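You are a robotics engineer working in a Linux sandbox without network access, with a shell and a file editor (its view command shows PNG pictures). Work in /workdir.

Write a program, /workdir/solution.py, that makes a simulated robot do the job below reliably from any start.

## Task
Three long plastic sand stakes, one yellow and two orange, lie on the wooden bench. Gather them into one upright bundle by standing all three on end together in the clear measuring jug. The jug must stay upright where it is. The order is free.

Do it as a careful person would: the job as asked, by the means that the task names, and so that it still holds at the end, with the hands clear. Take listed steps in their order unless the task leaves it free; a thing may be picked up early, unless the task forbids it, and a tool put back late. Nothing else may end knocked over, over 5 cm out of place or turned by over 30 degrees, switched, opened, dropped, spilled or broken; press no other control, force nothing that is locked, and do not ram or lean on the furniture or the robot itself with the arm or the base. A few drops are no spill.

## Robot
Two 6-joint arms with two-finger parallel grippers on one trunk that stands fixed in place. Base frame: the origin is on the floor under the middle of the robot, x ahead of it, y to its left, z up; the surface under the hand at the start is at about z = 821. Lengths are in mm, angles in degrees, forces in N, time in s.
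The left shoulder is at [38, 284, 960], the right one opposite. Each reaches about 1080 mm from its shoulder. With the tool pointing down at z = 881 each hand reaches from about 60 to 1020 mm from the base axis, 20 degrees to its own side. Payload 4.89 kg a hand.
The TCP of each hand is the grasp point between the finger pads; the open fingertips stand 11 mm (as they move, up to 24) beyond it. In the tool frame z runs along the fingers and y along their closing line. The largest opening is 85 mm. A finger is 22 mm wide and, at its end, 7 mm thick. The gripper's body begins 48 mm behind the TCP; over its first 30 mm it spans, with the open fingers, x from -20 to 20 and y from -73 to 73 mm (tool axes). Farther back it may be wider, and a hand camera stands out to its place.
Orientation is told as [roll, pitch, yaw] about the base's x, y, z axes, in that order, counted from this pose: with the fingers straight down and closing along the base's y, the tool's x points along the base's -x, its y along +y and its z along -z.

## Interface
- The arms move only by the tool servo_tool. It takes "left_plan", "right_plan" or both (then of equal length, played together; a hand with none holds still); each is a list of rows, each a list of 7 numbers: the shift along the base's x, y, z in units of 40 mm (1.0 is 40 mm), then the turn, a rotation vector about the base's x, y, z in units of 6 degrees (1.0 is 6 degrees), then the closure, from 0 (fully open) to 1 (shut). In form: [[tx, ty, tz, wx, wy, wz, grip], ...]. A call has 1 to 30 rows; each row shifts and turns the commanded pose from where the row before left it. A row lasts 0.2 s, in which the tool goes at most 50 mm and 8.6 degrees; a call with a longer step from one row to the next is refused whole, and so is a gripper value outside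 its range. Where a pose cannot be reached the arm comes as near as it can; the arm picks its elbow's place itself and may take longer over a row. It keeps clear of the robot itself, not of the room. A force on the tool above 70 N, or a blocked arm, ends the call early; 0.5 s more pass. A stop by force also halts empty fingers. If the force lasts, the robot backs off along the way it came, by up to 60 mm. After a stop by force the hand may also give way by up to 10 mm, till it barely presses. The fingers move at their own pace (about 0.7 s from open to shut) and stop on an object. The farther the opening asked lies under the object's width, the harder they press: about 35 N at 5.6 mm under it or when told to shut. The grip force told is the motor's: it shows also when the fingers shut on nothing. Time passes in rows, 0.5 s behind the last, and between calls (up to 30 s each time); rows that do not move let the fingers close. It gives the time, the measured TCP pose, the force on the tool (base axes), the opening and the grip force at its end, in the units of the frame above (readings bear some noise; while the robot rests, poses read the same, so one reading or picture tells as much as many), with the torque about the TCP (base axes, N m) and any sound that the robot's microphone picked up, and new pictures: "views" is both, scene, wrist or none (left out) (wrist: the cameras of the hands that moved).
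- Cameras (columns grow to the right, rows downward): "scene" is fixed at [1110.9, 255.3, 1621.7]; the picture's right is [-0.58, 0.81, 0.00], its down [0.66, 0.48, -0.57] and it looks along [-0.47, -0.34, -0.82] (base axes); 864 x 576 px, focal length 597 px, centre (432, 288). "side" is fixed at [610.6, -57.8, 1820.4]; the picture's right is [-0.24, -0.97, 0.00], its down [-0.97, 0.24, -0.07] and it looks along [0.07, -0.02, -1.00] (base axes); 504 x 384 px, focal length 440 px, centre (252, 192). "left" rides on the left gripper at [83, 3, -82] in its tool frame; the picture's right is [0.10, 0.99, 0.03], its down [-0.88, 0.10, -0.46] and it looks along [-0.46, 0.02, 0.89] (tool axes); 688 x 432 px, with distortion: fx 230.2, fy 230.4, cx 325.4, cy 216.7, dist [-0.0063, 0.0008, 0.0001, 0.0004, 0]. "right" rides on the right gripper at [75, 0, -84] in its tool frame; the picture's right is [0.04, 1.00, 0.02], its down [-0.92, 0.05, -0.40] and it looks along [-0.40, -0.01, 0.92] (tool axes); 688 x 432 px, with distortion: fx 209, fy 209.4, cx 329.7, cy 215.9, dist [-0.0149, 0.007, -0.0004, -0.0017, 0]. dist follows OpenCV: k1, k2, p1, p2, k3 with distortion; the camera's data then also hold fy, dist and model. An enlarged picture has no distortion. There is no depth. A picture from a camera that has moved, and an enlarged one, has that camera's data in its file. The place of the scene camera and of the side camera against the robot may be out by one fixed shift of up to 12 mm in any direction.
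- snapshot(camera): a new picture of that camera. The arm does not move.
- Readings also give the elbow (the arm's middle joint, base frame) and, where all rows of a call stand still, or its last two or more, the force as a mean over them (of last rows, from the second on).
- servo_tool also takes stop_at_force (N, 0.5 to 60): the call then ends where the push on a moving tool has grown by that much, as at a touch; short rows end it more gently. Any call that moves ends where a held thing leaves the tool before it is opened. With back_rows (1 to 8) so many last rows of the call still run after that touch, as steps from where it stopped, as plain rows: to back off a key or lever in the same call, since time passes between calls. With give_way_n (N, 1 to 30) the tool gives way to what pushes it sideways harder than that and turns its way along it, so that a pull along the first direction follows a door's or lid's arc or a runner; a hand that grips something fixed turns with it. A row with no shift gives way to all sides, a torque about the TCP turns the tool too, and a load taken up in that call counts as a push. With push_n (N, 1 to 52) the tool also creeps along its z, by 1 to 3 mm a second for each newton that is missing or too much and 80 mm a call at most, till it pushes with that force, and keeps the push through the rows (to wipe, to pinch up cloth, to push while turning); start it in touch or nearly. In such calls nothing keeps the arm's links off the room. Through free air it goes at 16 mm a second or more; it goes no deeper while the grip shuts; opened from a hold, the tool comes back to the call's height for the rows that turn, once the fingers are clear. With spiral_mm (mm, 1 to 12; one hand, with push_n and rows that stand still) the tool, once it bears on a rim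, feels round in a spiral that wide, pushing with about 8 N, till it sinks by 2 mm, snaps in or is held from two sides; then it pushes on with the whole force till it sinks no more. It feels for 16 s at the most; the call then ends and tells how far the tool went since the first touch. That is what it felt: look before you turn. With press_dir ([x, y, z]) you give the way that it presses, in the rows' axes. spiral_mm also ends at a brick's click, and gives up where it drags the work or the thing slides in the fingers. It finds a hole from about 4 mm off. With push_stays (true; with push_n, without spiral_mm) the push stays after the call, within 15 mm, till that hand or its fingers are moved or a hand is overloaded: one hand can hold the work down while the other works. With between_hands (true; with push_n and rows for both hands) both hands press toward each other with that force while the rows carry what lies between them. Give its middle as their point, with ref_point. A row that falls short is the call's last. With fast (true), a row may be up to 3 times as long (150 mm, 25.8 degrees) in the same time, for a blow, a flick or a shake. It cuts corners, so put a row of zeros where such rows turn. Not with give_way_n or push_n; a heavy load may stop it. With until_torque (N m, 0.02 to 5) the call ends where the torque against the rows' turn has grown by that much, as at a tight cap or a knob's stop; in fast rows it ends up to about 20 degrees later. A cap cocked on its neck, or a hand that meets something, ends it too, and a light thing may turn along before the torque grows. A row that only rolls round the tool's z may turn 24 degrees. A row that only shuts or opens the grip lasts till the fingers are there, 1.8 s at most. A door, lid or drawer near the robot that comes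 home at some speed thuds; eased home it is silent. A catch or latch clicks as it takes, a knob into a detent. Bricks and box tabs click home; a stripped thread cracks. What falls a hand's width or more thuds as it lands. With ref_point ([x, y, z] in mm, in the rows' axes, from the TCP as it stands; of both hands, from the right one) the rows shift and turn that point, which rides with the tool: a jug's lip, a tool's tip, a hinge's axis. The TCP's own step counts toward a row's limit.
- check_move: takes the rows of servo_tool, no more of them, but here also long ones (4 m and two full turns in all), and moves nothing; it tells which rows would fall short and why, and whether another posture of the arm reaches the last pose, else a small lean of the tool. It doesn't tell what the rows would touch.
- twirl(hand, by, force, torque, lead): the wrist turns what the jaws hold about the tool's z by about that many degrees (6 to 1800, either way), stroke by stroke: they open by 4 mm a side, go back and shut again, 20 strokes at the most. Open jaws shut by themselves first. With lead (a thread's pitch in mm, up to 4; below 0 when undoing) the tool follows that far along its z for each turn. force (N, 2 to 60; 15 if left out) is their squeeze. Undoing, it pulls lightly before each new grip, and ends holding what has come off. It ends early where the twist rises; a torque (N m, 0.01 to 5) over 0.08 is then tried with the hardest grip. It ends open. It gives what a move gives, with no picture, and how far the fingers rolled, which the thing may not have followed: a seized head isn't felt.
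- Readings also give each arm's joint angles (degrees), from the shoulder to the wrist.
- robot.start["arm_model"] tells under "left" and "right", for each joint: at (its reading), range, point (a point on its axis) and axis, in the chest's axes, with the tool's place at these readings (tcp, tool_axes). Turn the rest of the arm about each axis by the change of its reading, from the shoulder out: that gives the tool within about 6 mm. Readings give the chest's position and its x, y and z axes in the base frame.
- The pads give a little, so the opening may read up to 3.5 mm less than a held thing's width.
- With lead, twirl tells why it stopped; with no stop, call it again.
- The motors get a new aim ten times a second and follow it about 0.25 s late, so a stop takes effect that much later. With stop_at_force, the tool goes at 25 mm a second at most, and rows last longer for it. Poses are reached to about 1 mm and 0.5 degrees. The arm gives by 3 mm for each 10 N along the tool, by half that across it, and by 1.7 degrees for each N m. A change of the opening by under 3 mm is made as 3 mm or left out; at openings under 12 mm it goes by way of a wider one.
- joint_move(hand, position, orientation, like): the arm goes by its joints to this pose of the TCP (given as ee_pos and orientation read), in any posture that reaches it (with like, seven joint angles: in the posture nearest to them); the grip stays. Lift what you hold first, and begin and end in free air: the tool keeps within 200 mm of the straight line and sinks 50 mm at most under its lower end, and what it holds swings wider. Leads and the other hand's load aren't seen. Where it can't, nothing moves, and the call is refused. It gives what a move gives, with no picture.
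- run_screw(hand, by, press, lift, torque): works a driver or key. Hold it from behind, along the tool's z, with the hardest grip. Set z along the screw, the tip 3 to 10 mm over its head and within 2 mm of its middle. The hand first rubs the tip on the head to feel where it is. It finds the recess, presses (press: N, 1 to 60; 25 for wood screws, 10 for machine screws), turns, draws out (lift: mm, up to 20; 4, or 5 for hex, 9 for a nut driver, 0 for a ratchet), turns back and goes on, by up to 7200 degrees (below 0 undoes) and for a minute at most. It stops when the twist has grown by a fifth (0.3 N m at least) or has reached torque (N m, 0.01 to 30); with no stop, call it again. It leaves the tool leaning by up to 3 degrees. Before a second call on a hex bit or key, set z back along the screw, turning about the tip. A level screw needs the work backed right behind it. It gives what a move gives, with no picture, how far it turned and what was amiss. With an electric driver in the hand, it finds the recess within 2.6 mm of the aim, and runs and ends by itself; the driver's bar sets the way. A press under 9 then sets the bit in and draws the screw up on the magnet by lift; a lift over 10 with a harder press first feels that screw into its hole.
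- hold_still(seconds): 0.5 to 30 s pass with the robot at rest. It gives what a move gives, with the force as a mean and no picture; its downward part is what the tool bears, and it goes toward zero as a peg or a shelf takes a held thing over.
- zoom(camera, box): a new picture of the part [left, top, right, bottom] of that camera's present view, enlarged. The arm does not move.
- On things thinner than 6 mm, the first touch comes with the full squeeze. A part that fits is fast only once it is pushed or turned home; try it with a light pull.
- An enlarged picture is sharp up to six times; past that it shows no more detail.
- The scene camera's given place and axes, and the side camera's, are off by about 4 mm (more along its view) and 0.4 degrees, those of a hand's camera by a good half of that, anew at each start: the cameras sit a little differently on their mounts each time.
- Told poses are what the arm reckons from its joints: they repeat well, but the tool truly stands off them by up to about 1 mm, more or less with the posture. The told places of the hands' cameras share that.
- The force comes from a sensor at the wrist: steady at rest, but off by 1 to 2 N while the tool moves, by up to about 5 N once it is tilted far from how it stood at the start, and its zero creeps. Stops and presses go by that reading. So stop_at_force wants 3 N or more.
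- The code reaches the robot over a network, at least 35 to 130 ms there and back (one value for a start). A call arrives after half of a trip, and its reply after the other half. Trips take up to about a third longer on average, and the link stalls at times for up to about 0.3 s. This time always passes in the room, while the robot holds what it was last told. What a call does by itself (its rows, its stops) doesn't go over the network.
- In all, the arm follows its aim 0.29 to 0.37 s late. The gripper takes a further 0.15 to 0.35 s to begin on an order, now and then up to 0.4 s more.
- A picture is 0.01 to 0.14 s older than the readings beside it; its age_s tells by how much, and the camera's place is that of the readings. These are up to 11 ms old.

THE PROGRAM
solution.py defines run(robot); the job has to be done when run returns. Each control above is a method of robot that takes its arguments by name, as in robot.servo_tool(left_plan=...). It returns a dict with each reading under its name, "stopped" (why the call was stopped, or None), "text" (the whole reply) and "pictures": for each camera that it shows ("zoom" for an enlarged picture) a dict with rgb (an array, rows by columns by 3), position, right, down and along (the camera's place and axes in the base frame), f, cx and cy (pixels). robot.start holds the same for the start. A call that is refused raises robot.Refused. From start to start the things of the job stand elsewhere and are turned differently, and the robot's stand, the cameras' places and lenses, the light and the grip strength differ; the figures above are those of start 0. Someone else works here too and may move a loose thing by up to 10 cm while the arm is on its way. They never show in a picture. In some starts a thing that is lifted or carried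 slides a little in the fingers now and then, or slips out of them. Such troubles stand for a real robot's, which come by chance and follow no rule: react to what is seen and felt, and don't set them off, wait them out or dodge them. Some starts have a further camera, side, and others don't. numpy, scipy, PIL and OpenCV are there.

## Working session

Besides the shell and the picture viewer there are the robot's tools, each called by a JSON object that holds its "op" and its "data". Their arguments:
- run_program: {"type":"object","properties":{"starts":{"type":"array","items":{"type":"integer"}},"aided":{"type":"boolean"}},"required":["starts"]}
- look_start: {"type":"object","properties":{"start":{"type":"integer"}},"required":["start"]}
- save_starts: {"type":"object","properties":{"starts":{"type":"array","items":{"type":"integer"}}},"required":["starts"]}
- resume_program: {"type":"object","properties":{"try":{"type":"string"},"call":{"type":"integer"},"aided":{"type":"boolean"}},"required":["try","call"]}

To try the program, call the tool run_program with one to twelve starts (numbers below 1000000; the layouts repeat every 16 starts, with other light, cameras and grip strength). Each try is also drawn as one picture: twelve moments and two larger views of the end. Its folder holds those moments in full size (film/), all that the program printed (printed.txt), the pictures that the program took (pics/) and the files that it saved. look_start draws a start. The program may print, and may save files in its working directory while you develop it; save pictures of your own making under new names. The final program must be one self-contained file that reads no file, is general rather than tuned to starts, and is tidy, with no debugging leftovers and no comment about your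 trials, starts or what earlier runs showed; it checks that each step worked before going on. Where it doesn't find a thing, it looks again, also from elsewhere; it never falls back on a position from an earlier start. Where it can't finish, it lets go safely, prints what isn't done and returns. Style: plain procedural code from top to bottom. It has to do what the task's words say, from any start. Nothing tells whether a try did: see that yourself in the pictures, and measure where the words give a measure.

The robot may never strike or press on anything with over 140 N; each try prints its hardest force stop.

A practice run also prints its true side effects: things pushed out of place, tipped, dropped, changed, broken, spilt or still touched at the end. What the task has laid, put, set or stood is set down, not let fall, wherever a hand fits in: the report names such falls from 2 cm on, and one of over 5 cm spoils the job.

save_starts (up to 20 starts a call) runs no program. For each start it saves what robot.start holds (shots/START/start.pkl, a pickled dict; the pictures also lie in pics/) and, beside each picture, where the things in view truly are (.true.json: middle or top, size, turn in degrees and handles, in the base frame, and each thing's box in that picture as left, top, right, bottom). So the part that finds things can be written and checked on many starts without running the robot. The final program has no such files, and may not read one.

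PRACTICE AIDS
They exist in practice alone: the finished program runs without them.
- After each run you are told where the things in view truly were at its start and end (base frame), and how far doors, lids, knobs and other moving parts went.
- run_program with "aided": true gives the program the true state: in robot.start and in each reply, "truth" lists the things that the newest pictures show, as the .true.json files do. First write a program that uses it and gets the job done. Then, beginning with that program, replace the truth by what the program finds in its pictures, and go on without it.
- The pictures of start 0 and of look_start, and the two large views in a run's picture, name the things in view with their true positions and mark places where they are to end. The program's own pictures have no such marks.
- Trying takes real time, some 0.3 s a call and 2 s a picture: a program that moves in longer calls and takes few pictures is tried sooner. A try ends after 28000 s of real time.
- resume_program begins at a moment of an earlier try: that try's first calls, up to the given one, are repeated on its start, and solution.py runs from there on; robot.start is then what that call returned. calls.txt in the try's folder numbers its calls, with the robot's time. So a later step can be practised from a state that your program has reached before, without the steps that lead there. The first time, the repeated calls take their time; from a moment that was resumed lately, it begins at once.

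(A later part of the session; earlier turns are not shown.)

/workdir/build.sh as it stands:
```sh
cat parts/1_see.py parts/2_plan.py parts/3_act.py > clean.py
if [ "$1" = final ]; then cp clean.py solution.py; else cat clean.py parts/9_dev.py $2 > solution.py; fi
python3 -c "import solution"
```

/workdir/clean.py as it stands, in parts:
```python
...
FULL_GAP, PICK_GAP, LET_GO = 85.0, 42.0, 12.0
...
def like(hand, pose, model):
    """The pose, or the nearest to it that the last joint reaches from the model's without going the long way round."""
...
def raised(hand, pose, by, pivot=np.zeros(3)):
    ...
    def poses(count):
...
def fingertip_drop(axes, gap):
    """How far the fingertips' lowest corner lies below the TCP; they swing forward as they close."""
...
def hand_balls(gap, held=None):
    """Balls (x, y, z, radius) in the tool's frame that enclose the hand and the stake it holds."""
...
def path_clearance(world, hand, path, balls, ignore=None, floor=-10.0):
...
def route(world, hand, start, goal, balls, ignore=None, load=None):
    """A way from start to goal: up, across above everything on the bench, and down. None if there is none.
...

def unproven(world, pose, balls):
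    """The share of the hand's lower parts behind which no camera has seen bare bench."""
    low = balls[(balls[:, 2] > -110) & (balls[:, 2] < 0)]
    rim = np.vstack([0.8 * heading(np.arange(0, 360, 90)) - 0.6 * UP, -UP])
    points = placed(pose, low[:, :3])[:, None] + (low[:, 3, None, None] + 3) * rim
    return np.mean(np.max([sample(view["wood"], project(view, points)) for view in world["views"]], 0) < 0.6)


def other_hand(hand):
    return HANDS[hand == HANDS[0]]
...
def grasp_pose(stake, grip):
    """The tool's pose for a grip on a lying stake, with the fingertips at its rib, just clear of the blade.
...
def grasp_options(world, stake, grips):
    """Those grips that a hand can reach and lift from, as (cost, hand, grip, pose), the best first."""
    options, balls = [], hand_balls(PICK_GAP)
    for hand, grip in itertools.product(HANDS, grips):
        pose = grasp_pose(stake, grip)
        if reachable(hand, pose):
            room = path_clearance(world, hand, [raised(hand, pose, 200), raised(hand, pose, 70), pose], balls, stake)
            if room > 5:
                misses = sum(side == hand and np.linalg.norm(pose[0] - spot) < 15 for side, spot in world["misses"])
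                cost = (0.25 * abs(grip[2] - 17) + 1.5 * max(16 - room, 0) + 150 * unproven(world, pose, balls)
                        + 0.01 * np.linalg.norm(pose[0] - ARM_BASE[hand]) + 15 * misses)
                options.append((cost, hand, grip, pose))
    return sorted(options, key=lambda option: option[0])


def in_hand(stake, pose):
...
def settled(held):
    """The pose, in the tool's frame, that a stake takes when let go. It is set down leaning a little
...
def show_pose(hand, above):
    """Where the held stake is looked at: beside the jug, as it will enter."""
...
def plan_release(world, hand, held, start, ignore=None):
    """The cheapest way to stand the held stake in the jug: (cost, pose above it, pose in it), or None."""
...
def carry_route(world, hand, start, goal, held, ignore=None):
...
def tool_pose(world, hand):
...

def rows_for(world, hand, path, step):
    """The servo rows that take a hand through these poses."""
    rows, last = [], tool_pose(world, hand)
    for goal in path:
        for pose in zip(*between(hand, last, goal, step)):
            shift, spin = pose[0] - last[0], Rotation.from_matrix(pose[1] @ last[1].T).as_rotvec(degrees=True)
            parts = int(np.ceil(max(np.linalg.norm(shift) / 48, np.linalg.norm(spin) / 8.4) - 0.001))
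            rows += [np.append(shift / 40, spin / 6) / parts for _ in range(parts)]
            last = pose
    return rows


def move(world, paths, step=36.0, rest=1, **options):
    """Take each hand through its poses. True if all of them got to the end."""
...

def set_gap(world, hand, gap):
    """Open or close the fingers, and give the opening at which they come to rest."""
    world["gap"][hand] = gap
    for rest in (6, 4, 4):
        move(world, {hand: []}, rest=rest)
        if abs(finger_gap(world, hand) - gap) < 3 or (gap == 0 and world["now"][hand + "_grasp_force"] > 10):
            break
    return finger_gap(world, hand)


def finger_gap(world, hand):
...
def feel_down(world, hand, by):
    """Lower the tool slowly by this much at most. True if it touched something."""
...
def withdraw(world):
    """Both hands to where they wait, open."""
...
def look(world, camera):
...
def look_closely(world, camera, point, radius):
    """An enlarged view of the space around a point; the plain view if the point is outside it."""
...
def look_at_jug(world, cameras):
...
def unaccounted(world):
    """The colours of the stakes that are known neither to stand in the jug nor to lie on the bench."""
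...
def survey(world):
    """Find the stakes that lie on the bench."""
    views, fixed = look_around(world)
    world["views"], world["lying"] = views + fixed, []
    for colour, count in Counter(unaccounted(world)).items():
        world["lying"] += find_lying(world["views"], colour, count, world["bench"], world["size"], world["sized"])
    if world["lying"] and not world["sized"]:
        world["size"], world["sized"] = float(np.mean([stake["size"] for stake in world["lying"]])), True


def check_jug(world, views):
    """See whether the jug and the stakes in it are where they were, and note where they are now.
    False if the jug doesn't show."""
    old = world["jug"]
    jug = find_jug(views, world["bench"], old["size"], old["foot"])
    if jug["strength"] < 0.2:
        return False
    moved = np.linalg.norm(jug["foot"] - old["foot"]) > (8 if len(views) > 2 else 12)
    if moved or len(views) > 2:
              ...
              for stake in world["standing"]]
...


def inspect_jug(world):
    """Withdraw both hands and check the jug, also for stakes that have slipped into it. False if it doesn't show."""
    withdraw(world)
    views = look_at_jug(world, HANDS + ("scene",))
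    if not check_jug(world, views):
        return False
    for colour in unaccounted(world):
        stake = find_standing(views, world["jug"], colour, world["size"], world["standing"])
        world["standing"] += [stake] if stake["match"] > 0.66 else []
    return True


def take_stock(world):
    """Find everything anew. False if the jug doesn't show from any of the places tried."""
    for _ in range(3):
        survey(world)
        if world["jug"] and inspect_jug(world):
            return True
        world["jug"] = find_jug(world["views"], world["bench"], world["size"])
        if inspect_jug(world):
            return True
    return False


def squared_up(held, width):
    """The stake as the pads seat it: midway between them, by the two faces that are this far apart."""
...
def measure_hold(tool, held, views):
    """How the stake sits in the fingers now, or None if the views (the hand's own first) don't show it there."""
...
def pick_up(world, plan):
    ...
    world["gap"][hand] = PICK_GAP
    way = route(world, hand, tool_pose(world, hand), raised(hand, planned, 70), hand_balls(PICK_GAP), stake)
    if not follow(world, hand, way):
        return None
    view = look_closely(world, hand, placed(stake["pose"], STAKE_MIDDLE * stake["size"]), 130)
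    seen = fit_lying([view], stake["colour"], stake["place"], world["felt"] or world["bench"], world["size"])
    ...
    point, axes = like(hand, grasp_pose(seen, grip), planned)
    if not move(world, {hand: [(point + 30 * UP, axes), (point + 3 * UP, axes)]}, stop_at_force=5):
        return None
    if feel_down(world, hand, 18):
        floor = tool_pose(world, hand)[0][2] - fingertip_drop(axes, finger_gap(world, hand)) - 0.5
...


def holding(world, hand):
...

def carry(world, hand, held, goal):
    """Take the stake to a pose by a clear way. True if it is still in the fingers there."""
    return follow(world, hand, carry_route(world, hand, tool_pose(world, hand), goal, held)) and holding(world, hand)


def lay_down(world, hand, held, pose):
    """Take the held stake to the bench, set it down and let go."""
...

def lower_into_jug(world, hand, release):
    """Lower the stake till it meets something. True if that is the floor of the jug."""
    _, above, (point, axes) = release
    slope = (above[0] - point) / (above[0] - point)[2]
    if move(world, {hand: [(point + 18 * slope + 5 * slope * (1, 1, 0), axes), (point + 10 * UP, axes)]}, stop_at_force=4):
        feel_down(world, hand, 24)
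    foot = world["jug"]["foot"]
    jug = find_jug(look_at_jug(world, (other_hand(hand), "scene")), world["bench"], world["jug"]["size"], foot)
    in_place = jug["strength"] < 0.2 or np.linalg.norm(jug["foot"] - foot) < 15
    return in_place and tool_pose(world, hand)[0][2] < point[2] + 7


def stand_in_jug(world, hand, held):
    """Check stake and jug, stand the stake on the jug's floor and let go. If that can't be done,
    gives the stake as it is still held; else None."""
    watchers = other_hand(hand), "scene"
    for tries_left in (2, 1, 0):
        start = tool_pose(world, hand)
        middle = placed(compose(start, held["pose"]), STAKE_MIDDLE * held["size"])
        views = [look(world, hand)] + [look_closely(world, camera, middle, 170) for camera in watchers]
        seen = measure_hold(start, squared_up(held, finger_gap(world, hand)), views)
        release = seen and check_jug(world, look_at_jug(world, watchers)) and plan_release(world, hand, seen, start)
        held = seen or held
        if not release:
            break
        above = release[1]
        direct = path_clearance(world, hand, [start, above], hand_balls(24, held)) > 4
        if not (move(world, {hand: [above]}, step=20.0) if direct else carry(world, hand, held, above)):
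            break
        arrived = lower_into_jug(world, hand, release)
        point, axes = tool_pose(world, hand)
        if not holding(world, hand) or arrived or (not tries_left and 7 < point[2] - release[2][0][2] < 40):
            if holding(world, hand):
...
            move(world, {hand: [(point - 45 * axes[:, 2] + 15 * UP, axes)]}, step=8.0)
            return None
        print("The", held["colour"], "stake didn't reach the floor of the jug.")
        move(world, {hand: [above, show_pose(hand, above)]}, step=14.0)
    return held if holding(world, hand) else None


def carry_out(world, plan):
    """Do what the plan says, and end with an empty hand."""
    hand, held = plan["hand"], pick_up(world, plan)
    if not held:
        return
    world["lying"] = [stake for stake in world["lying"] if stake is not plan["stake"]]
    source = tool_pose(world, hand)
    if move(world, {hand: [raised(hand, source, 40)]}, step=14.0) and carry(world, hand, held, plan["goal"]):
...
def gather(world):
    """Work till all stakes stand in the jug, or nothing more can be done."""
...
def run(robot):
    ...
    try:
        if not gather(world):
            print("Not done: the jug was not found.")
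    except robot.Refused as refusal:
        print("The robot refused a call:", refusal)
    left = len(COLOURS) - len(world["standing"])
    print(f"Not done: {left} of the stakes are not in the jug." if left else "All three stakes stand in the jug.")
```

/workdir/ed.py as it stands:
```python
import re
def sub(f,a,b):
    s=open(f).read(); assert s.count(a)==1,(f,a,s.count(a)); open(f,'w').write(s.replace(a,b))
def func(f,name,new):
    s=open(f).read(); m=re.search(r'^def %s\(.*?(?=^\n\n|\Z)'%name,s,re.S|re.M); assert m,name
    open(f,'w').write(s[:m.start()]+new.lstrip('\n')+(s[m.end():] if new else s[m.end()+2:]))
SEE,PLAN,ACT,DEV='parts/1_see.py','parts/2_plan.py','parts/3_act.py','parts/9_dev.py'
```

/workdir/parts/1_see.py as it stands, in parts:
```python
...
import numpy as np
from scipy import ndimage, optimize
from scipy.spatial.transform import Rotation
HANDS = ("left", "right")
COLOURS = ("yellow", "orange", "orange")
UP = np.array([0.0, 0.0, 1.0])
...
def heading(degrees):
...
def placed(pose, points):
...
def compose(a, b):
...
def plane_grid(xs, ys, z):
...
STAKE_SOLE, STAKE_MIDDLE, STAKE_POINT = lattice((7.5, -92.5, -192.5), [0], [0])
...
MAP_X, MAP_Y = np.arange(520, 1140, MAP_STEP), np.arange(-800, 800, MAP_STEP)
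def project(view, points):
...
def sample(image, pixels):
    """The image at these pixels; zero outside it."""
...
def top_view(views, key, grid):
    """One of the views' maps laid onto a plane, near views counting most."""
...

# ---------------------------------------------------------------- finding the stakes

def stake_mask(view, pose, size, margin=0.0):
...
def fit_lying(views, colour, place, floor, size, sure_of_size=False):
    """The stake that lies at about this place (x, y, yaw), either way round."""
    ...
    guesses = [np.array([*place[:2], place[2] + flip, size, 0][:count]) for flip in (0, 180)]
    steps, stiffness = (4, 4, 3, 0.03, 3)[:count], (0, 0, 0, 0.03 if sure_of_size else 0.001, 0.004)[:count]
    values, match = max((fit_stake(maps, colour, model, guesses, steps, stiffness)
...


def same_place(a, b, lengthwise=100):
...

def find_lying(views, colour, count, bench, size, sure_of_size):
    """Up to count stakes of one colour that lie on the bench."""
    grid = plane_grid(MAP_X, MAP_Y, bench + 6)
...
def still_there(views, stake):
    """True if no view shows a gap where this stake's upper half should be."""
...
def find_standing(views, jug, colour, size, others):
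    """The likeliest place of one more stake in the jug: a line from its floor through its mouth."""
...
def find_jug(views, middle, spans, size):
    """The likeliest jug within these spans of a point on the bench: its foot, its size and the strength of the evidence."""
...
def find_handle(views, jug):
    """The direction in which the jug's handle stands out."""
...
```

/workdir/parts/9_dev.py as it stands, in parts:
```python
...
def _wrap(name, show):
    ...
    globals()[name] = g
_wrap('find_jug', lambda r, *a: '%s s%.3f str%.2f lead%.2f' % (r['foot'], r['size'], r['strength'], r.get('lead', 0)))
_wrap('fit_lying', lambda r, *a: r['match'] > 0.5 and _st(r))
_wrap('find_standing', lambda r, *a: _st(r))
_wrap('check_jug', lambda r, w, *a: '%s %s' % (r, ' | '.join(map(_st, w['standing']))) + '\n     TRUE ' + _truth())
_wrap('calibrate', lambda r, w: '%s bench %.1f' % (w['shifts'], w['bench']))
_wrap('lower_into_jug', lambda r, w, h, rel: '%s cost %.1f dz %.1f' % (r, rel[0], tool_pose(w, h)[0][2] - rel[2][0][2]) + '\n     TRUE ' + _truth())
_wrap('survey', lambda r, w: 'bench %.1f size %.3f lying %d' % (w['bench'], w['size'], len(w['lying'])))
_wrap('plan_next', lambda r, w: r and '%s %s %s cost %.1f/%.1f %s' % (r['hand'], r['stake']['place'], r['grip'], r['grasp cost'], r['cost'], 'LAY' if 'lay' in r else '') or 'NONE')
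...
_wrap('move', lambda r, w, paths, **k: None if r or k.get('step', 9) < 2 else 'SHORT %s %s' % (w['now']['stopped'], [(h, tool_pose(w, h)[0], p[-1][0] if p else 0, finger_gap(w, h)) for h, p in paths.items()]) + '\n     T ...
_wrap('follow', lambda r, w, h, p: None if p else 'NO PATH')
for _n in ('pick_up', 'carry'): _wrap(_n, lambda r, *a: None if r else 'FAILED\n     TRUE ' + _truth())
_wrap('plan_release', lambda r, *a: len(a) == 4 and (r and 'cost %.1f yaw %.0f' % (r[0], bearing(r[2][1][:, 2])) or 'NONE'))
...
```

```bash
cd /workdir && python3 - <<'E'
from ed import *
func(ACT,'check_jug','''
def jug_in_place(world, views):
    """True if the jug shows where it was, and not much more plainly somewhere else."""
    jug = world["jug"]
    here, best = (find_jug(views, jug["foot"], (span, span), jug["size"]) for span in (4, 128))
    return np.linalg.norm(here["foot"] - jug["foot"]) < 15 and here["strength"] > min(0.25, 0.65 * best["strength"])


def locate_jug(world):
    """Find the jug in the survey's views, and then from close by. False if it doesn't show."""
    world["jug"] = find_jug(world["views"], np.array([MAP_X.mean(), 0, world["bench"]]), (250, 520), world["size"])
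    withdraw(world)
    views = look_at_jug(world, HANDS + ("scene",))
    jug = find_jug(views + views[:2] + world["views"][:4], world["jug"]["foot"], (128, 128), world["jug"]["size"])
    world["jug"] = dict(jug, handle=find_handle(views, jug))
    return jug["strength"] > 0.2


def check_standing(world, views):
    """Note where the stakes in the jug are now. Gives those of them that show."""
    showing = [stake for stake in world["standing"] if still_there(views, stake)]
    for stake in world["standing"]:
        if not still_there(views, stake):
            found = find_standing(views, world["jug"], stake["colour"], stake["size"], showing)
            if found["match"] > 0.42:
                stake.update(found)
                showing.append(stake)
    return showing
''')
func(ACT,'inspect_jug','''
def inspect_jug(world):
    """Withdraw both hands and see what stands in the jug, also what has slipped into it. False if the jug is gone."""
    withdraw(world)
    views = look_at_jug(world, HANDS + ("scene",))
    if not jug_in_place(world, views):
        return False
    world["standing"] = check_standing(world, views)
    for colour in unaccounted(world):
        stake = find_standing(views, world["jug"], colour, world["size"], world["standing"])
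        world["standing"] += [stake] if stake["match"] > 0.66 else []
    return True
''')
func(ACT,'take_stock','''
def take_stock(world):
    """Find everything anew. False if the jug doesn't show from any of the places tried."""
    for tries in range(3):
        survey(world)
        if (world["jug"] and not tries and inspect_jug(world)) or (locate_jug(world) and inspect_jug(world)):
            return True
    return False
''')
func(ACT,'lower_into_jug','''
def lower_into_jug(world, hand, release):
    """Lower the stake till it meets something. Gives how far above the jug's floor that is."""
    _, above, (point, axes) = release
    slope = (above[0] - point) / (above[0] - point)[2]
    if move(world, {hand: [(point + 20 * slope + 5 * slope * (1, 1, 0), axes), (point + 12 * UP, axes)]}, stop_at_force=4):
        feel_down(world, hand, 30)
    return tool_pose(world, hand)[0][2] - point[2]
''')
func(ACT,'stand_in_jug','''
def stand_in_jug(world, hand, held):
    """Check stake and jug, stand the stake on the jug's floor and let go. If that can't be done,
    gives the stake as it was last seen in the fingers; else None."""
    watchers = other_hand(hand), "scene"
    for allowance in (9, 11, 30):
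        start = tool_pose(world, hand)
        middle = placed(compose(start, held["pose"]), STAKE_MIDDLE * held["size"])
        views = [look(world, hand)] + [look_closely(world, camera, middle, 170) for camera in watchers]
        seen = measure_hold(start, squared_up(held, finger_gap(world, hand)), views)
        views = look_at_jug(world, watchers)
        if not seen or not jug_in_place(world, views):
            return seen or held
        check_standing(world, views)
        held, release = seen, plan_release(world, hand, seen, start)
        if not release:
            break
        above = release[1]
        direct = path_clearance(world, hand, [start, above], hand_balls(24, held)) > 4
        if not (move(world, {hand: [above]}, step=20.0) if direct else carry(world, hand, held, above)):
            break
        shortfall = lower_into_jug(world, hand, release)
        if not holding(world, hand):
            break
        if shortfall < allowance and jug_in_place(world, look_at_jug(world, watchers)):
            point, axes = tool_pose(world, hand)
            world["standing"].append(dict(held, pose=compose((point, axes), settled(held)), doubt=0.0))
            set_gap(world, hand, finger_gap(world, hand) + LET_GO)
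            move(world, {hand: [(point - 45 * axes[:, 2] + 15 * UP, axes)]}, step=8.0)
            return None
        print("The", held["colour"], "stake didn't reach the floor of the jug.")
        for stake in world["standing"]:
            stake["doubt"] = min(stake["doubt"] + 1.5, 5.0)
        if not move(world, {hand: [above, show_pose(hand, above)]}, step=14.0):
            break
    return held
''')
sub(ACT,'raised(hand, planned, 70)','raised(hand, planned, 125)')
sub(ACT,'''    if not move(world, {hand: [(point + 30 * UP, axes), (point + 3 * UP, axes)]}, stop_at_force=5):
        return None
''','''    if not (move(world, {hand: [raised(hand, (point, axes), 60)]}, step=22.0, rest=0)
            and move(world, {hand: [(point + 30 * UP, axes), (point + 3 * UP, axes)]}, stop_at_force=5)):
        return None
''')
sub(ACT,'stake["size"]), 130)','stake["size"]), 150)')
sub(SEE,'0.03 if sure_of_size else 0.001','0.03 if sure_of_size else 0.002')
func(PLAN,'unproven','''
def unproven(world, pose, balls):
    """The share of the hand's lower parts that are over the bench where no camera has seen it bare."""
    low = balls[(balls[:, 2] > -110) & (balls[:, 2] < 0)]
    rim = np.vstack([0.8 * heading(np.arange(0, 360, 90)) - 0.6 * UP, -UP])
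    points = placed(pose, low[:, :3])[:, None] + (low[:, 3, None, None] + 3) * rim
    bare = np.max([sample(view["wood"], project(view, points)) for view in world["views"]], 0) > 0.6
    return np.mean(~bare & (points[..., 0] > np.polyval(world["edge"], points[..., 1]) + 20))
''')
sub(SEE,'''# ---------------------------------------------------------------- finding the stakes
''','''def find_front_edge(views, bench):
    """The bench's edge on the robot's side, as slope and offset of x over y."""
    wood = cv2.blur(top_view(views, "wood", plane_grid(MAP_X, MAP_Y, bench)), (9, 5))
    middle = abs(MAP_Y) < 500
    return tuple(stats.siegelslopes(MAP_X[np.argmax(wood > 0.5, 0)][middle], MAP_Y[middle]))


# ---------------------------------------------------------------- finding the stakes
''')
sub(SEE,'ndimage, optimize','ndimage, optimize, stats')
sub(ACT,'''    world["views"], world["lying"] = views + fixed, []
''','''    world["views"], world["edge"], world["lying"] = views + fixed, find_front_edge(views, world["bench"]), []
''')
sub(ACT,'''def set_gap(world, hand, gap):''','''def set_gap(world, hand, gap, **options):''')
sub(ACT,'''move(world, {hand: []}, rest=rest)''','''move(world, {hand: []}, rest=rest, **options)''')
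s=open(DEV).read()
import re
s=s.replace("""_wrap('find_jug', lambda r, *a: '%s s%.3f str%.2f lead%.2f' % (r['foot'], r['size'], r['strength'], r.get('lead', 0)))""","""_wrap('find_jug', lambda r, *a: '%s s%.3f str%.2f span %d' % (r['foot'], r['size'], r['strength'], a[2][0]))
_wrap('jug_in_place', lambda r, *a: None if r else 'GONE')""")
s=s.replace("""_wrap('check_jug', lambda r, w, *a: '%s %s' % (r, ' | '.join(map(_st, w['standing'])))""","""_wrap('inspect_jug', lambda r, w, *a: 'check_jug %s %s' % (r, ' | '.join(map(_st, w['standing'])))""")
s=s.replace("""'%s cost %.1f dz %.1f' % (r, rel[0], tool_pose(w, h)[0][2] - rel[2][0][2])""","""'dz %.1f' % r""")
s=s.replace("""'bench %.1f size %.3f lying %d' % (w['bench'], w['size'], len(w['lying']))""","""'edge %.2f %.0f size %.3f lying %d' % (*w['edge'], w['size'], len(w['lying']))""")
open(DEV,'w').write(s)
E
cat > exp5.py <<'E'

def run(robot):
    import os
    r = robot.servo_tool(right_plan=[[0,0,0,0,0,0,1]]*6, give_way_n=6)
    print(r['text'][:900])
    r = robot.servo_tool(right_plan=[[0,0,0,0,0,0,1]]*4, give_way_n=6)
    print({k:v for k,v in r.items() if k.startswith('right') and 'elbow' not in k and 'joint' not in k}, r['stopped'], robot.start['right_ee_pos'], robot.start['right_orientation'])
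E
sh build.sh x exp5.py; sed -n 53,59p runs/017_start5/calls.txt | cut -c1-200
```

```text
53 80.3 s zoom
54 84.1 s servo_tool
55 87.3 s servo_tool
56 88.5 s servo_tool
57 90.0 s servo_tool
58 91.6 s servo_tool
59 96.9 s servo_tool
```

{"op": "resume_program", "data": {"try": "017_start5", "call": 56}}

```text
start 5: the program ran to its end; ended at 92 s after 2 calls; force stops 1, the hardest at 70 N; side effects: sand stake is still touched; picture: runs/018_start5/film.png
truly, at the start (base frame, mm): sand stake middle [784.0, -367.0, 903.0], turned 45.0 degrees; jug top [757.0, 14.0, 899.0], turned -21.0 degrees; recycling stand middle [-1258.0, -808.0, 352.0], turned -178.0 degrees; sand stake middle [766.0, 199.0, 903.0], turned 5.0 degrees; sand stake middle [746.0, 308.0, 903.0], turned 34.0 degrees; measuring jug middle [771.0, 9.0, 969.0], turned -21.0 degrees
truly, at the end (base frame, mm): sand stake middle [728.0, -299.0, 905.0], turned 155.0 degrees; jug top [757.0, 14.0, 899.0], turned -21.0 degrees; recycling stand middle [-1258.0, -808.0, 352.0], turned -178.0 degrees; sand stake middle [766.0, 199.0, 903.0], turned 5.0 degrees; sand stake middle [746.0, 308.0, 903.0], turned 34.0 degrees; clothes peg jaw middle [961.0, -248.0, 909.0], turned to -0.0 degrees (shut 0.0, open 13.0); clothes peg middle [960.0, -243.0, 902.0], turned 98.0 degrees; clothes peg jaw middle [1000.0, -256.0, 909.0], turned to -0.0 degrees (shut 0.0, open 13.0); clothes peg middle [997.0, -252.0, 902.0], turned 128.0 degrees; battery drawer middle [879.0, -185.0, 774.0], slid to 0.0 (shut 0.0, open 369.0); rechargeable cell middle [1020.0, -362.0, 906.0], turned -88.0 degrees; rechargeable cell middle [1021.0, -391.0, 906.0], turned -88.0 degrees; clothes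 peg jaw middle [1010.0, -226.0, 909.0], turned to -0.0 degrees (shut 0.0, open 13.0); clothes peg middle [1013.0, -230.0, 902.0], turned -53.0 degrees; cell tray middle [1022.0, -405.0, 902.0], turned -88.0 degrees; rechargeable cell middle [1021.0, -419.0, 906.0], turned -88.0 degrees
truly, parts that move: clothes peg jaw turns from 0 (shut) to 13 (open) degrees: -0 at the start, -0 to -0 on the way, -0 at the end; yellow wind-up lantern light button slides from 0 (shut) to 3 (open) mm: -0 at the start, -0 to -0 on the way, -0 at the end; wind-up lantern crank turns from 0 (shut) to 360 (open) degrees: -0 at the start, -0 to -0 on the way, -0 at the end; red camp lantern light button slides from 0 (shut) to 3 (open) mm: -0 at the start, -0 to -0 on the way, -0 at the end; yellow wind-up lantern bail turns from 0 (shut) to 90 (open) degrees: -0 at the start, -0 to -0 on the way, -0 at the end; clothes peg jaw turns from 0 (shut) to 13 (open) degrees: -0 at the start, -0 to -0 on the way, -0 at the end; clothes peg jaw turns from 0 (shut) to 13 (open) degrees: -0 at the start, -0 to -0 on the way, -0 at the end; clothes peg jaw turns from 0 (shut) to 13 (open) degrees: -0 at the start, -0 to -0 on the way, -0 at the end
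time: 90.0
left_ee_pos: [519.4, 349.8, 1244.5]
left_orientation: [0.4, -58.0, -55.6]
left_force: [3.9, -2.9, 0.3]
left_mean force: [4.11, -2.95, 0.71]
left_ft_torque: [0.29, 0.3, -0.16]
left_finger_gap: 85.1
left_grasp_force: 0.2
left_joint angles: [-38.1, -22.3, 0.0, 108.1, 80.8, 32.1, -96.3]
left_elbow: [-62.2, 315.0, 1353.0]
right_ee_pos: [783.0, -329.8, 930.2]
right_orientation: [0.0, -16.5, 153.1]
right_force: [-0.4, -0.5, 5.6]
right_mean force: [-1.16, -0.5, 13.04]
right_ft_torque: [-0.03, -0.1, -0.01]
right_finger_gap: 7.2
right_grasp_force: 57.4
right_joint angles: [-5.5, 43.9, 0.0, 57.6, 86.0, 84.1, -159.4]
right_elbow: [354.1, -441.1, 1266.0]
right joints allow a turn about the tool's z of: [330.0, -10.0]
chest position: [-0.1, -0.0, 960.1]
chest axes: [[1.0, 0.0, 0.0001], [0.0, 1.0, -0.0001], [-0.0001, 0.0001, 1.0]]
stops so far: 1, the hardest at 70 N
stopped in row 2 (right 
{'right_ee_pos': [782.9, -329.9, 930.2], 'right_orientation': [0.0, -16.5, 153.1], 'right_force': [-0.2, -0.7, 4.9], 'right_mean force': [-0.55, -0.49, 5.75], 'right_ft_torque': [-0.03, -0.11, -0.01], 'right_finger_gap': 7.2, 'right_grasp_force': 56.8} None [782.6, -329.3, 925.4] [0.0, -16.7, 153.2]
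```

```bash
cd /workdir && cat > exp5.py <<'E'

def run(robot):
    r = robot.servo_tool(right_plan=[[0,0,0,0,0,0,1-g/85] for g in (32,28,24,20,16,12,8,4,0,0,0,0)])
    print({k:v for k,v in r.items() if k.startswith('right') and 'elbow' not in k and 'joint' not in k}, r['stopped'], robot.start['right_ee_pos'], robot.start['right_orientation'])
E
sh build.sh x exp5.py
```

```text
(no output)
```

{"op": "resume_program", "data": {"try": "017_start5", "call": 56}}

```text
start 5: the program ran to its end; ended at 92 s after 1 calls; force stops 0; side effects: sand stake is still touched; picture: runs/019_start5/film.png
truly, at the start (base frame, mm): sand stake middle [784.0, -367.0, 903.0], turned 45.0 degrees; jug top [757.0, 14.0, 899.0], turned -21.0 degrees; recycling stand middle [-1258.0, -808.0, 352.0], turned -178.0 degrees; sand stake middle [766.0, 199.0, 903.0], turned 5.0 degrees; sand stake middle [746.0, 308.0, 903.0], turned 34.0 degrees; measuring jug middle [771.0, 9.0, 969.0], turned -21.0 degrees
truly, at the end (base frame, mm): sand stake middle [728.0, -298.0, 903.0], turned 154.0 degrees; jug top [757.0, 14.0, 899.0], turned -21.0 degrees; recycling stand middle [-1258.0, -808.0, 352.0], turned -178.0 degrees; sand stake middle [766.0, 199.0, 903.0], turned 5.0 degrees; sand stake middle [746.0, 308.0, 903.0], turned 34.0 degrees; clothes peg jaw middle [961.0, -248.0, 909.0], turned to -0.0 degrees (shut 0.0, open 13.0); clothes peg middle [960.0, -243.0, 902.0], turned 98.0 degrees; clothes peg jaw middle [1000.0, -256.0, 909.0], turned to -0.0 degrees (shut 0.0, open 13.0); clothes peg middle [997.0, -252.0, 902.0], turned 128.0 degrees; battery drawer middle [879.0, -185.0, 774.0], slid to 0.0 (shut 0.0, open 369.0); rechargeable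 cell middle [1020.0, -362.0, 906.0], turned -88.0 degrees; rechargeable cell middle [1021.0, -391.0, 906.0], turned -88.0 degrees; clothes peg jaw middle [1010.0, -226.0, 909.0], turned to -0.0 degrees (shut 0.0, open 13.0); clothes peg middle [1013.0, -230.0, 902.0], turned -53.0 degrees; cell tray middle [1022.0, -405.0, 902.0], turned -88.0 degrees; rechargeable cell middle [1021.0, -419.0, 906.0], turned -88.0 degrees
truly, parts that move: clothes peg jaw turns from 0 (shut) to 13 (open) degrees: -0 at the start, -0 to -0 on the way, -0 at the end; clothes peg jaw turns from 0 (shut) to 13 (open) degrees: -0 at the start, -0 to -0 on the way, -0 at the end; battery drawer slides from 0 (shut) to 369 (open) mm: 0 at the start, 0 to 0 on the way, 0 at the end; clothes peg jaw turns from 0 (shut) to 13 (open) degrees: -0 at the start, -0 to -0 on the way, -0 at the end
{'right_ee_pos': [782.6, -329.6, 926.6], 'right_orientation': [0.1, -16.7, 153.1], 'right_force': [-0.1, 0.3, 3.4], 'right_mean force': [-0.17, 0.29, 1.66], 'right_ft_torque': [-0.06, 0.1, 0.0], 'right_finger_gap': 11.2, 'right_grasp_force': 45.0} None [782.6, -329.3, 925.4] [0.0, -16.7, 153.2]
```

```bash
cd /workdir && python3 - <<'E'
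from ed import *
func(ACT,'set_gap','''
def set_gap(world, hand, gap):
    """Open the fingers, or close them slowly, and give the opening at which they come to rest."""
    closing = np.arange(world["gap"][hand] - 6, gap + 3, -4).tolist()
    world["gap"][hand] = gap
    for gaps in (closing + [gap] * 6, [gap] * 4, [gap] * 4):
        servo(world, {hand: [servo_row(np.zeros(6), opening) for opening in gaps]})
        if abs(finger_gap(world, hand) - gap) < 3 or (gap == 0 and world["now"][hand + "_grasp_force"] > 10):
            break
    return finger_gap(world, hand)
''')
func(ACT,'move','''
def servo_row(motion, gap):
    return motion.tolist() + [float(np.clip(1 - gap / FULL_GAP, 0, 1))]


def servo(world, plans, **options):
    """Play these rows, as many for each hand. True unless the robot stopped or refused them."""
    for first in range(0, max(map(len, plans.values())), 30):
        part = {hand + "_plan": rows[first:first + 30] for hand, rows in plans.items()}
        try:
            world["now"] = world["robot"].servo_tool(**part, **options)
        except world["robot"].Refused as refusal:
            print("A move was refused:", refusal)
            return False
        if world["now"]["stopped"]:
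            return False
    return True


def move(world, paths, step=36.0, **options):
    """Take each hand through its poses. True if all of them got to the end."""
    motions = {hand: motions_for(world, hand, path, step) for hand, path in paths.items()}
    count = max(map(len, motions.values())) + 1
    plans = {hand: [servo_row(motion, world["gap"][hand]) for motion in rows + [np.zeros(6)] * (count - len(rows))]
             for hand, rows in motions.items()}
    return servo(world, plans, **options) and all(np.linalg.norm(tool_pose(world, hand)[0] - path[-1][0]) < 8
                                                  for hand, path in paths.items())
''')
sub(ACT,'def rows_for(','def motions_for(')
sub(ACT,'The servo rows that take a hand through these poses.','The shifts and turns, one for each row, that take a hand through these poses.')
func(ACT,'follow','')
func(ACT,'carry','''
def carry(world, hand, held, goal):
    """Take the stake to a pose by a clear way. True if it is still in the fingers there."""
    way = carry_route(world, hand, tool_pose(world, hand), goal, held)
    return bool(way) and move(world, {hand: way}) and holding(world, hand)
''')
func(ACT,'pick_up','''
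def confirms(seen, stake):
    """True if a close look has found this very stake, the same way round."""
    return (seen["match"] > 0.78 and same_place(seen, stake, 30) and abs(seen["size"] / stake["size"] - 1) < 0.15
            and seen["pose"][1][:, 0] @ stake["pose"][1][:, 0] > 0)


def pick_up(world, plan):
    """Close the fingers on the stake. Gives it as it sits in the hand, or None with the fingers open."""
    hand, grip, stake = plan["hand"], plan["grip"], plan["stake"]
    planned = grasp_pose(stake, grip)
    world["gap"][hand] = PICK_GAP
    way = route(world, hand, tool_pose(world, hand), raised(hand, planned, 125), hand_balls(PICK_GAP), stake)
    if not (way and move(world, {hand: way[:-1]}) and move(world, {hand: way[-1:]}, stop_at_force=8)):
        return None
    view = look_closely(world, hand, placed(stake["pose"], STAKE_MIDDLE * stake["size"]), 150)
    seen = fit_lying([view], stake["colour"], stake["place"], world["felt"] or world["bench"], world["size"])
    if not confirms(seen, stake):
        print("The", stake["colour"], "stake is not where it was.")
        return None
    point, axes = like(hand, grasp_pose(seen, grip), planned)
    descent = [raised(hand, (point, axes), 70), (point + 30 * UP, axes), (point + 3 * UP, axes)]
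    if not move(world, {hand: descent}, stop_at_force=5):
        print("The hand met something above the", stake["colour"], "stake.")
        return None
    if feel_down(world, hand, 18):
        floor = tool_pose(world, hand)[0][2] - fingertip_drop(axes, finger_gap(world, hand)) - 0.5
        seen = fit_lying([view], stake["colour"], seen["place"], floor, seen["size"])
    if (confirms(seen, stake) and move(world, {hand: [(grasp_pose(seen, grip)[0], axes)]})
            and 2 < set_gap(world, hand, 0) < 25 * seen["size"]):
        world["felt"], world["size"] = seen["floor"], (world["size"] + seen["size"]) / 2
        return in_hand(seen, tool_pose(world, hand))
    print("The fingers missed the", stake["colour"], "stake.")
    set_gap(world, hand, PICK_GAP)
    return None
''')
sub(SEE,'''def find_lying(views, colour, count, bench, size, sure_of_size):
    """Up to count stakes of one colour that lie on the bench."""''','''def find_lying(views, colour, count, bench, size, sure_of_size):
    """Up to count stakes of one colour that lie on the bench, the plainest first."""''')
sub(ACT,'''    for colour in unaccounted(world):
        stake = find_standing(views, world["jug"], colour, world["size"], world["standing"])
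        world["standing"] += [stake] if stake["match"] > 0.66 else []
    return True
''','''    plain = [stake for stake in world["lying"] if stake["match"] > 0.75]
    for colour in colours_besides(world["standing"] + plain):
        stake = find_standing(views, world["jug"], colour, world["size"], world["standing"])
        if stake["match"] > 0.66:
            world["standing"], world["lying"] = world["standing"] + [stake], plain
    return True
''')
func(ACT,'unaccounted','''
def colours_besides(stakes):
    return list((Counter(COLOURS) - Counter(stake["colour"] for stake in stakes)).elements())
''')
sub(ACT,'Counter(unaccounted(world))','Counter(colours_besides(world["standing"]))')
sub(ACT,'''    try:
        if not gather(world):
            print("Not done: the jug was not found.")
    except robot.Refused as refusal:
        print("The robot refused a call:", refusal)
''','''    if not gather(world):
        print("Not done: the jug was not found.")
''')
sub(PLAN,'''                options.append((cost, hand, grip, pose))
''','''                options += [(cost, hand, grip, pose)] if cost < 130 else []
''')
s=open(DEV).read()
s=s.replace("_wrap('follow', lambda r, w, h, p: None if p else 'NO PATH')\n","")
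open(DEV,'w').write(s)
E
sh build.sh
```

```text
(no output)
```

{"op": "run_program", "data": {"starts": [8,9,10,11,12,13,14,15], "aided": true}}

```text
start 8: the program ran to its end; ended at 266 s after 163 calls; force stops 0; side effects: none; picture: runs/020_start8/film.png
truly, at the start (base frame, mm): sand stake middle [847.0, -171.0, 858.0], turned 93.0 degrees; jug top [775.0, 55.0, 854.0], turned -177.0 degrees; recycling stand middle [-1151.0, -755.0, 340.0], turned -178.0 degrees; sand stake middle [675.0, 259.0, 858.0], turned -69.0 degrees; sand stake middle [814.0, 351.0, 858.0], turned 66.0 degrees; measuring jug middle [761.0, 54.0, 920.0], turned -177.0 degrees
truly, at the end (base frame, mm): sand stake middle [784.0, 33.0, 950.0], turned 22.0 degrees; jug top [775.0, 55.0, 854.0], turned -177.0 degrees; recycling stand middle [-1151.0, -755.0, 340.0], turned -178.0 degrees; sand stake middle [783.0, 67.0, 950.0], turned 21.0 degrees; sand stake middle [760.0, 50.0, 950.0], turned -169.0 degrees
truly, parts that move: clothes peg jaw turns from 0 (shut) to 13 (open) degrees: -0 at the start, -0 to -0 on the way, -0 at the end; yellow wind-up lantern light button slides from 0 (shut) to 3 (open) mm: -0 at the start, -0 to -0 on the way, -0 at the end; red camp lantern light button slides from 0 (shut) to 3 (open) mm: -0 at the start, -0 to -0 on the way, -0 at the end; wind-up lantern crank turns from 0 (shut) to 360 (open) degrees: -0 at the start, -0 to -0 on the way, -0 at the end; yellow wind-up lantern bail turns from 0 (shut) to 90 (open) degrees: -0 at the start, -0 to -0 on the way, -0 at the end; red camp lantern bail turns from 0 (shut) to 90 (open) degrees: -0 at the start, -0 to -0 on the way, -0 at the end; clothes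 peg jaw turns from 0 (shut) to 13 (open) degrees: -0 at the start, -0 to -0 on the way, -0 at the end; clothes peg jaw turns from 0 (shut) to 13 (open) degrees: -0 at the start, -0 to -0 on the way, -0 at the end
The fingers missed the orange stake.
All three stakes stand in the jug.

start 9: the program ran to its end; ended at 211 s after 138 calls; force stops 0; side effects: none; picture: runs/020_start9/film.png
truly, at the start (base frame, mm): sand stake middle [779.0, -346.0, 832.0], turned 95.0 degrees; jug top [821.0, 38.0, 828.0], turned 9.0 degrees; recycling stand middle [-1035.0, -829.0, 331.0], turned -175.0 degrees; sand stake middle [817.0, 186.0, 832.0], turned -8.0 degrees; sand stake middle [808.0, 312.0, 832.0], turned 97.0 degrees; soap bar middle [925.0, 303.0, 838.0], turned -80.0 degrees; wash token middle [926.0, 405.0, 825.0], turned -135.0 degrees; coin middle [957.0, 361.0, 825.0], turned -175.0 degrees; laundry capsule middle [949.0, 230.0, 832.0], turned -105.0 degrees; measuring jug middle [835.0, 40.0, 891.0], turned 9.0 degrees; wash token middle [960.0, 445.0, 825.0], turned -175.0 degrees; token drawer middle [846.0, 203.0, 715.0], slid to 0.0 (shut 0.0, open 335.0); leather tab middle [911.0, 586.0, 825.0], turned -81.0 degrees
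truly, at the end (base frame, mm): sand stake middle [834.0, 43.0, 911.0], turned -157.0 degrees; jug top [821.0, 38.0, 828.0], turned 9.0 degrees; recycling stand middle [-1035.0, -829.0, 331.0], turned -175.0 degrees; sand stake middle [807.0, 60.0, 921.0], turned -168.0 degrees; sand stake middle [838.0, 12.0, 921.0], turned 132.0 degrees
truly, parts that move: token drawer slides from 0 (shut) to 335 (open) mm: 0 at the start, 0 to 0 on the way, 0 at the end; clothes peg jaw turns from 0 (shut) to 13 (open) degrees: -0 at the start, -0 to -0 on the way, -0 at the end; clothes peg jaw turns from 0 (shut) to 13 (open) degrees: -0 at the start, -0 to -0 on the way, -0 at the end; yellow wind-up lantern light button slides from 0 (shut) to 3 (open) mm: -0 at the start, -0 to -0 on the way, -0 at the end; wind-up lantern crank turns from 0 (shut) to 360 (open) degrees: -0 at the start, -0 to -0 on the way, -0 at the end; red camp lantern light button slides from 0 (shut) to 3 (open) mm: -0 at the start, -0 to -0 on the way, -0 at the end; yellow wind-up lantern bail turns from 0 (shut) to 90 (open) degrees: -0 at the start, -0 to -0 on the way, -0 at the end; clothes peg jaw turns from 0 (shut) to 13 (open) degrees: -0 at the start, -0 to -0 on the way, -0 at the end
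All three stakes stand in the jug.

start 10: the program ran to its end; ended at 292 s after 168 calls; force stops 0; side effects: none; picture: runs/020_start10/film.png
truly, at the start (base frame, mm): sand stake middle [663.0, -432.0, 955.0], turned 88.0 degrees; jug top [791.0, -157.0, 950.0], turned -113.0 degrees; sand stake middle [791.0, 246.0, 955.0], turned -177.0 degrees; sand stake middle [761.0, 83.0, 955.0], turned -66.0 degrees; measuring jug middle [785.0, -171.0, 1024.0], turned -113.0 degrees
truly, at the end (base frame, mm): sand stake middle [808.0, -187.0, 1058.0], turned 79.0 degrees; jug top [791.0, -157.0, 950.0], turned -113.0 degrees; sand stake middle [777.0, -158.0, 1058.0], turned 179.0 degrees; sand stake middle [802.0, -141.0, 1058.0], turned 86.0 degrees
truly, parts that move: clothes peg jaw turns from 0 (shut) to 13 (open) degrees: -0 at the start, -0 to -0 on the way, -0 at the end; clothes peg jaw turns from 0 (shut) to 13 (open) degrees: -0 at the start, -0 to -0 on the way, -0 at the end; yellow wind-up lantern light button slides from 0 (shut) to 3 (open) mm: -0 at the start, -0 to -0 on the way, -0 at the end; wind-up lantern crank turns from 0 (shut) to 360 (open) degrees: -0 at the start, -0 to -0 on the way, -0 at the end; clothes peg jaw turns from 0 (shut) to 13 (open) degrees: -0 at the start, -0 to -0 on the way, -0 at the end; clothes peg jaw turns from 0 (shut) to 13 (open) degrees: -0 at the start, -0 to -0 on the way, -0 at the end; battery drawer slides from 0 (shut) to 386 (open) mm: 0 at the start, 0 to 0 on the way, 0 at the end; clothes peg jaw turns from 0 (shut) to 13 (open) degrees: -0 at the start, -0 to -0 on the way, -0 at the end
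The yellow stake slipped out of the fingers.
All three stakes stand in the jug.

start 11: the program ran to its end; ended at 236 s after 140 calls; force stops 0; side effects: none; picture: runs/020_start11/film.png
truly, at the start (base frame, mm): sand stake middle [768.0, -391.0, 939.0], turned -100.0 degrees; jug top [759.0, -98.0, 935.0], turned 51.0 degrees; recycling stand middle [-1382.0, -870.0, 370.0], turned -179.0 degrees; sand stake middle [671.0, 153.0, 939.0], turned -73.0 degrees; sand stake middle [694.0, 390.0, 939.0], turned 61.0 degrees; measuring jug middle [769.0, -86.0, 1007.0], turned 51.0 degrees; soap bar middle [924.0, 262.0, 946.0], turned -84.0 degrees
truly, at the end (base frame, mm): sand stake middle [744.0, -101.0, 1040.0], turned -141.0 degrees; jug top [759.0, -98.0, 935.0], turned 51.0 degrees; recycling stand middle [-1382.0, -870.0, 370.0], turned -179.0 degrees; sand stake middle [768.0, -83.0, 1040.0], turned -165.0 degrees; sand stake middle [768.0, -120.0, 1040.0], turned -141.0 degrees
truly, parts that move: clothes peg jaw turns from 0 (shut) to 13 (open) degrees: -0 at the start, -0 to -0 on the way, -0 at the end; yellow wind-up lantern light button slides from 0 (shut) to 3 (open) mm: -0 at the start, -0 to -0 on the way, -0 at the end; wind-up lantern crank turns from 0 (shut) to 360 (open) degrees: 0 at the start, 0 to 0 on the way, 0 at the end; yellow wind-up lantern bail turns from 0 (shut) to 90 (open) degrees: -0 at the start, -0 to -0 on the way, -0 at the end; clothes peg jaw turns from 0 (shut) to 13 (open) degrees: -0 at the start, -0 to -0 on the way, -0 at the end; clothes peg jaw turns from 0 (shut) to 13 (open) degrees: -0 at the start, -0 to -0 on the way, -0 at the end; clothes peg jaw turns from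 0 (shut) to 13 (open) degrees: -0 at the start, -0 to -0 on the way, -0 at the end; token drawer slides from 0 (shut) to 380 (open) mm: 0 at the start, 0 to 0 on the way, 0 at the end
All three stakes stand in the jug.

start 12: the program ran to its end; ended at 215 s after 140 calls; force stops 0; side effects: none; picture: runs/020_start12/film.png
truly, at the start (base frame, mm): sand stake middle [733.0, 10.0, 823.0], turned 118.0 degrees; jug top [818.0, -177.0, 819.0], turned -177.0 degrees; sand stake middle [764.0, 231.0, 823.0], turned 179.0 degrees; sand stake middle [730.0, 444.0, 823.0], turned -36.0 degrees; measuring jug middle [805.0, -178.0, 882.0], turned -177.0 degrees; wash token middle [916.0, 421.0, 816.0], turned -134.0 degrees; leather tab middle [897.0, 599.0, 816.0], turned -80.0 degrees; soap bar middle [917.0, 319.0, 829.0], turned -79.0 degrees; wash token middle [948.0, 461.0, 816.0], turned -174.0 degrees; coin middle [948.0, 378.0, 816.0], turned -174.0 degrees; leather tab middle [889.0, 668.0, 816.0], turned -84.0 degrees; laundry capsule middle [944.0, 248.0, 823.0], turned -104.0 degrees; brass eyelet middle [863.0, 747.0, 821.0], turned -83.0 degrees; capsule drawer middle [814.0, 614.0, 667.0], slid to 0.0 (shut 0.0, open 369.0); brass eyelet middle [859.0, 771.0, 821.0], turned -82.0 degrees; brass eyelet middle [900.0, 754.0, 821.0], turned -84.0 degrees
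truly, at the end (base frame, mm): sand stake middle [805.0, -183.0, 911.0], turned -170.0 degrees; jug top [818.0, -177.0, 819.0], turned -177.0 degrees; sand stake middle [827.0, -199.0, 911.0], turned 67.0 degrees; sand stake middle [827.0, -166.0, 911.0], turned -168.0 degrees
truly, parts that move: capsule drawer slides from 0 (shut) to 369 (open) mm: 0 at the start, 0 to 0 on the way, 0 at the end; clothes peg jaw turns from 0 (shut) to 13 (open) degrees: -0 at the start, -0 to -0 on the way, -0 at the end; clothes peg jaw turns from 0 (shut) to 13 (open) degrees: -0 at the start, -0 to -0 on the way, -0 at the end; clothes peg jaw turns from 0 (shut) to 13 (open) degrees: -0 at the start, -0 to -0 on the way, -0 at the end; yellow wind-up lantern light button slides from 0 (shut) to 3 (open) mm: -0 at the start, -0 to -0 on the way, -0 at the end; wind-up lantern crank turns from 0 (shut) to 360 (open) degrees: -0 at the start, -0 to -0 on the way, -0 at the end; red camp lantern light button slides from 0 (shut) to 3 (open) mm: -0 at the start, -0 to -0 on the way, -0 at the end; yellow wind-up lantern bail turns from 0 (shut) to 90 (open) degrees: -0 at the start, -0 to -0 on the way, -0 at the end
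All three stakes stand in the jug.

start 13: the program ran to its end; ended at 306 s after 176 calls; force stops 0; side effects: none; picture: runs/020_start13/film.png
truly, at the start (base frame, mm): sand stake middle [743.0, -412.0, 922.0], turned -167.0 degrees; jug top [815.0, -67.0, 917.0], turned 162.0 degrees; recycling stand middle [-1399.0, -727.0, 362.0], turned 177.0 degrees; sand stake middle [741.0, 62.0, 922.0], turned 161.0 degrees; sand stake middle [746.0, 414.0, 922.0], turned -145.0 degrees; measuring jug middle [801.0, -63.0, 989.0], turned 162.0 degrees
truly, at the end (base frame, mm): sand stake middle [822.0, -50.0, 1021.0], turned 145.0 degrees; jug top [815.0, -67.0, 917.0], turned 162.0 degrees; recycling stand middle [-1399.0, -727.0, 362.0], turned 177.0 degrees; sand stake middle [800.0, -72.0, 1021.0], turned 180.0 degrees; sand stake middle [823.0, -88.0, 1021.0], turned -170.0 degrees
truly, parts that move: clothes peg jaw turns from 0 (shut) to 13 (open) degrees: -0 at the start, -0 to -0 on the way, -0 at the end; yellow wind-up lantern light button slides from 0 (shut) to 3 (open) mm: -0 at the start, -0 to -0 on the way, -0 at the end; wind-up lantern crank turns from 0 (shut) to 360 (open) degrees: -0 at the start, -0 to -0 on the way, -0 at the end; yellow wind-up lantern bail turns from 0 (shut) to 90 (open) degrees: -0 at the start, -0 to -0 on the way, -0 at the end; clothes peg jaw turns from 0 (shut) to 13 (open) degrees: -0 at the start, -0 to -0 on the way, -0 at the end; clothes peg jaw turns from 0 (shut) to 13 (open) degrees: -0 at the start, -0 to -0 on the way, -0 at the end; clothes peg jaw turns from 0 (shut) to 13 (open) degrees: -0 at the start, -0 to -0 on the way, -0 at the end; capsule drawer slides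 from 0 (shut) to 416 (open) mm: 0 at the start, 0 to 0 on the way, 0 at the end
All three stakes stand in the jug.

start 14: the program ran to its end; ended at 223 s after 142 calls; force stops 0; side effects: none; picture: runs/020_start14/film.png
truly, at the start (base frame, mm): sand stake middle [771.0, -194.0, 851.0], turned -67.0 degrees; jug top [743.0, 54.0, 846.0], turned -146.0 degrees; recycling stand middle [-1129.0, -737.0, 337.0], turned -177.0 degrees; sand stake middle [718.0, 230.0, 851.0], turned -12.0 degrees; sand stake middle [719.0, 414.0, 851.0], turned -43.0 degrees; measuring jug middle [732.0, 46.0, 912.0], turned -146.0 degrees
truly, at the end (base frame, mm): sand stake middle [729.0, 51.0, 942.0], turned -174.0 degrees; jug top [743.0, 54.0, 846.0], turned -146.0 degrees; recycling stand middle [-1129.0, -737.0, 337.0], turned -177.0 degrees; sand stake middle [749.0, 33.0, 942.0], turned 51.0 degrees; sand stake middle [750.0, 66.0, 942.0], turned 51.0 degrees
truly, parts that move: clothes peg jaw turns from 0 (shut) to 13 (open) degrees: -0 at the start, -0 to -0 on the way, -0 at the end; yellow wind-up lantern light button slides from 0 (shut) to 3 (open) mm: -0 at the start, -0 to -0 on the way, -0 at the end; red camp lantern light button slides from 0 (shut) to 3 (open) mm: -0 at the start, -0 to -0 on the way, -0 at the end; wind-up lantern crank turns from 0 (shut) to 360 (open) degrees: 0 at the start, 0 to 0 on the way, 0 at the end; yellow wind-up lantern bail turns from 0 (shut) to 90 (open) degrees: -0 at the start, -0 to -0 on the way, -0 at the end; red camp lantern bail turns from 0 (shut) to 90 (open) degrees: -0 at the start, -0 to -0 on the way, -0 at the end; clothes peg jaw turns from 0 (shut) to 13 (open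) degrees: -0 at the start, -0 to -0 on the way, -0 at the end; clothes peg jaw turns from 0 (shut) to 13 (open) degrees: -0 at the start, -0 to -0 on the way, -0 at the end
All three stakes stand in the jug.

start 15: the program ran to its end; ended at 337 s after 191 calls; force stops 0; side effects: none; picture: runs/020_start15/film.png
truly, at the start (base frame, mm): sand stake middle [758.0, -279.0, 819.0], turned 37.0 degrees; jug top [827.0, -68.0, 814.0], turned 26.0 degrees; sand stake middle [753.0, 150.0, 819.0], turned -3.0 degrees; sand stake middle [839.0, 424.0, 819.0], turned 179.0 degrees; measuring jug middle [839.0, -62.0, 878.0], turned 26.0 degrees; clothes peg jaw middle [952.0, -269.0, 824.0], turned to -0.0 degrees (shut 0.0, open 13.0); clothes peg middle [952.0, -264.0, 817.0], turned 95.0 degrees
truly, at the end (base frame, mm): sand stake middle [816.0, -67.0, 907.0], turned 180.0 degrees; jug top [827.0, -68.0, 814.0], turned 26.0 degrees; sand stake middle [837.0, -53.0, 907.0], turned -166.0 degrees; sand stake middle [835.0, -85.0, 907.0], turned -110.0 degrees
truly, parts that move: clothes peg jaw turns from 0 (shut) to 13 (open) degrees: -0 at the start, -0 to -0 on the way, -0 at the end; yellow wind-up lantern light button slides from 0 (shut) to 3 (open) mm: -0 at the start, -0 to -0 on the way, -0 at the end; wind-up lantern crank turns from 0 (shut) to 360 (open) degrees: -0 at the start, -0 to -0 on the way, -0 at the end; red camp lantern light button slides from 0 (shut) to 3 (open) mm: -0 at the start, -0 to -0 on the way, -0 at the end; yellow wind-up lantern bail turns from 0 (shut) to 90 (open) degrees: -0 at the start, -0 to -0 on the way, -0 at the end; red camp lantern bail turns from 0 (shut) to 90 (open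) degrees: -0 at the start, -0 to -0 on the way, -0 at the end; clothes peg jaw turns from 0 (shut) to 13 (open) degrees: -0 at the start, -0 to -0 on the way, -0 at the end; clothes peg jaw turns from 0 (shut) to 13 (open) degrees: -0 at the start, -0 to -0 on the way, -0 at the end
The yellow stake slipped out of the fingers.
The fingers missed the orange stake.
All three stakes stand in the jug.
```

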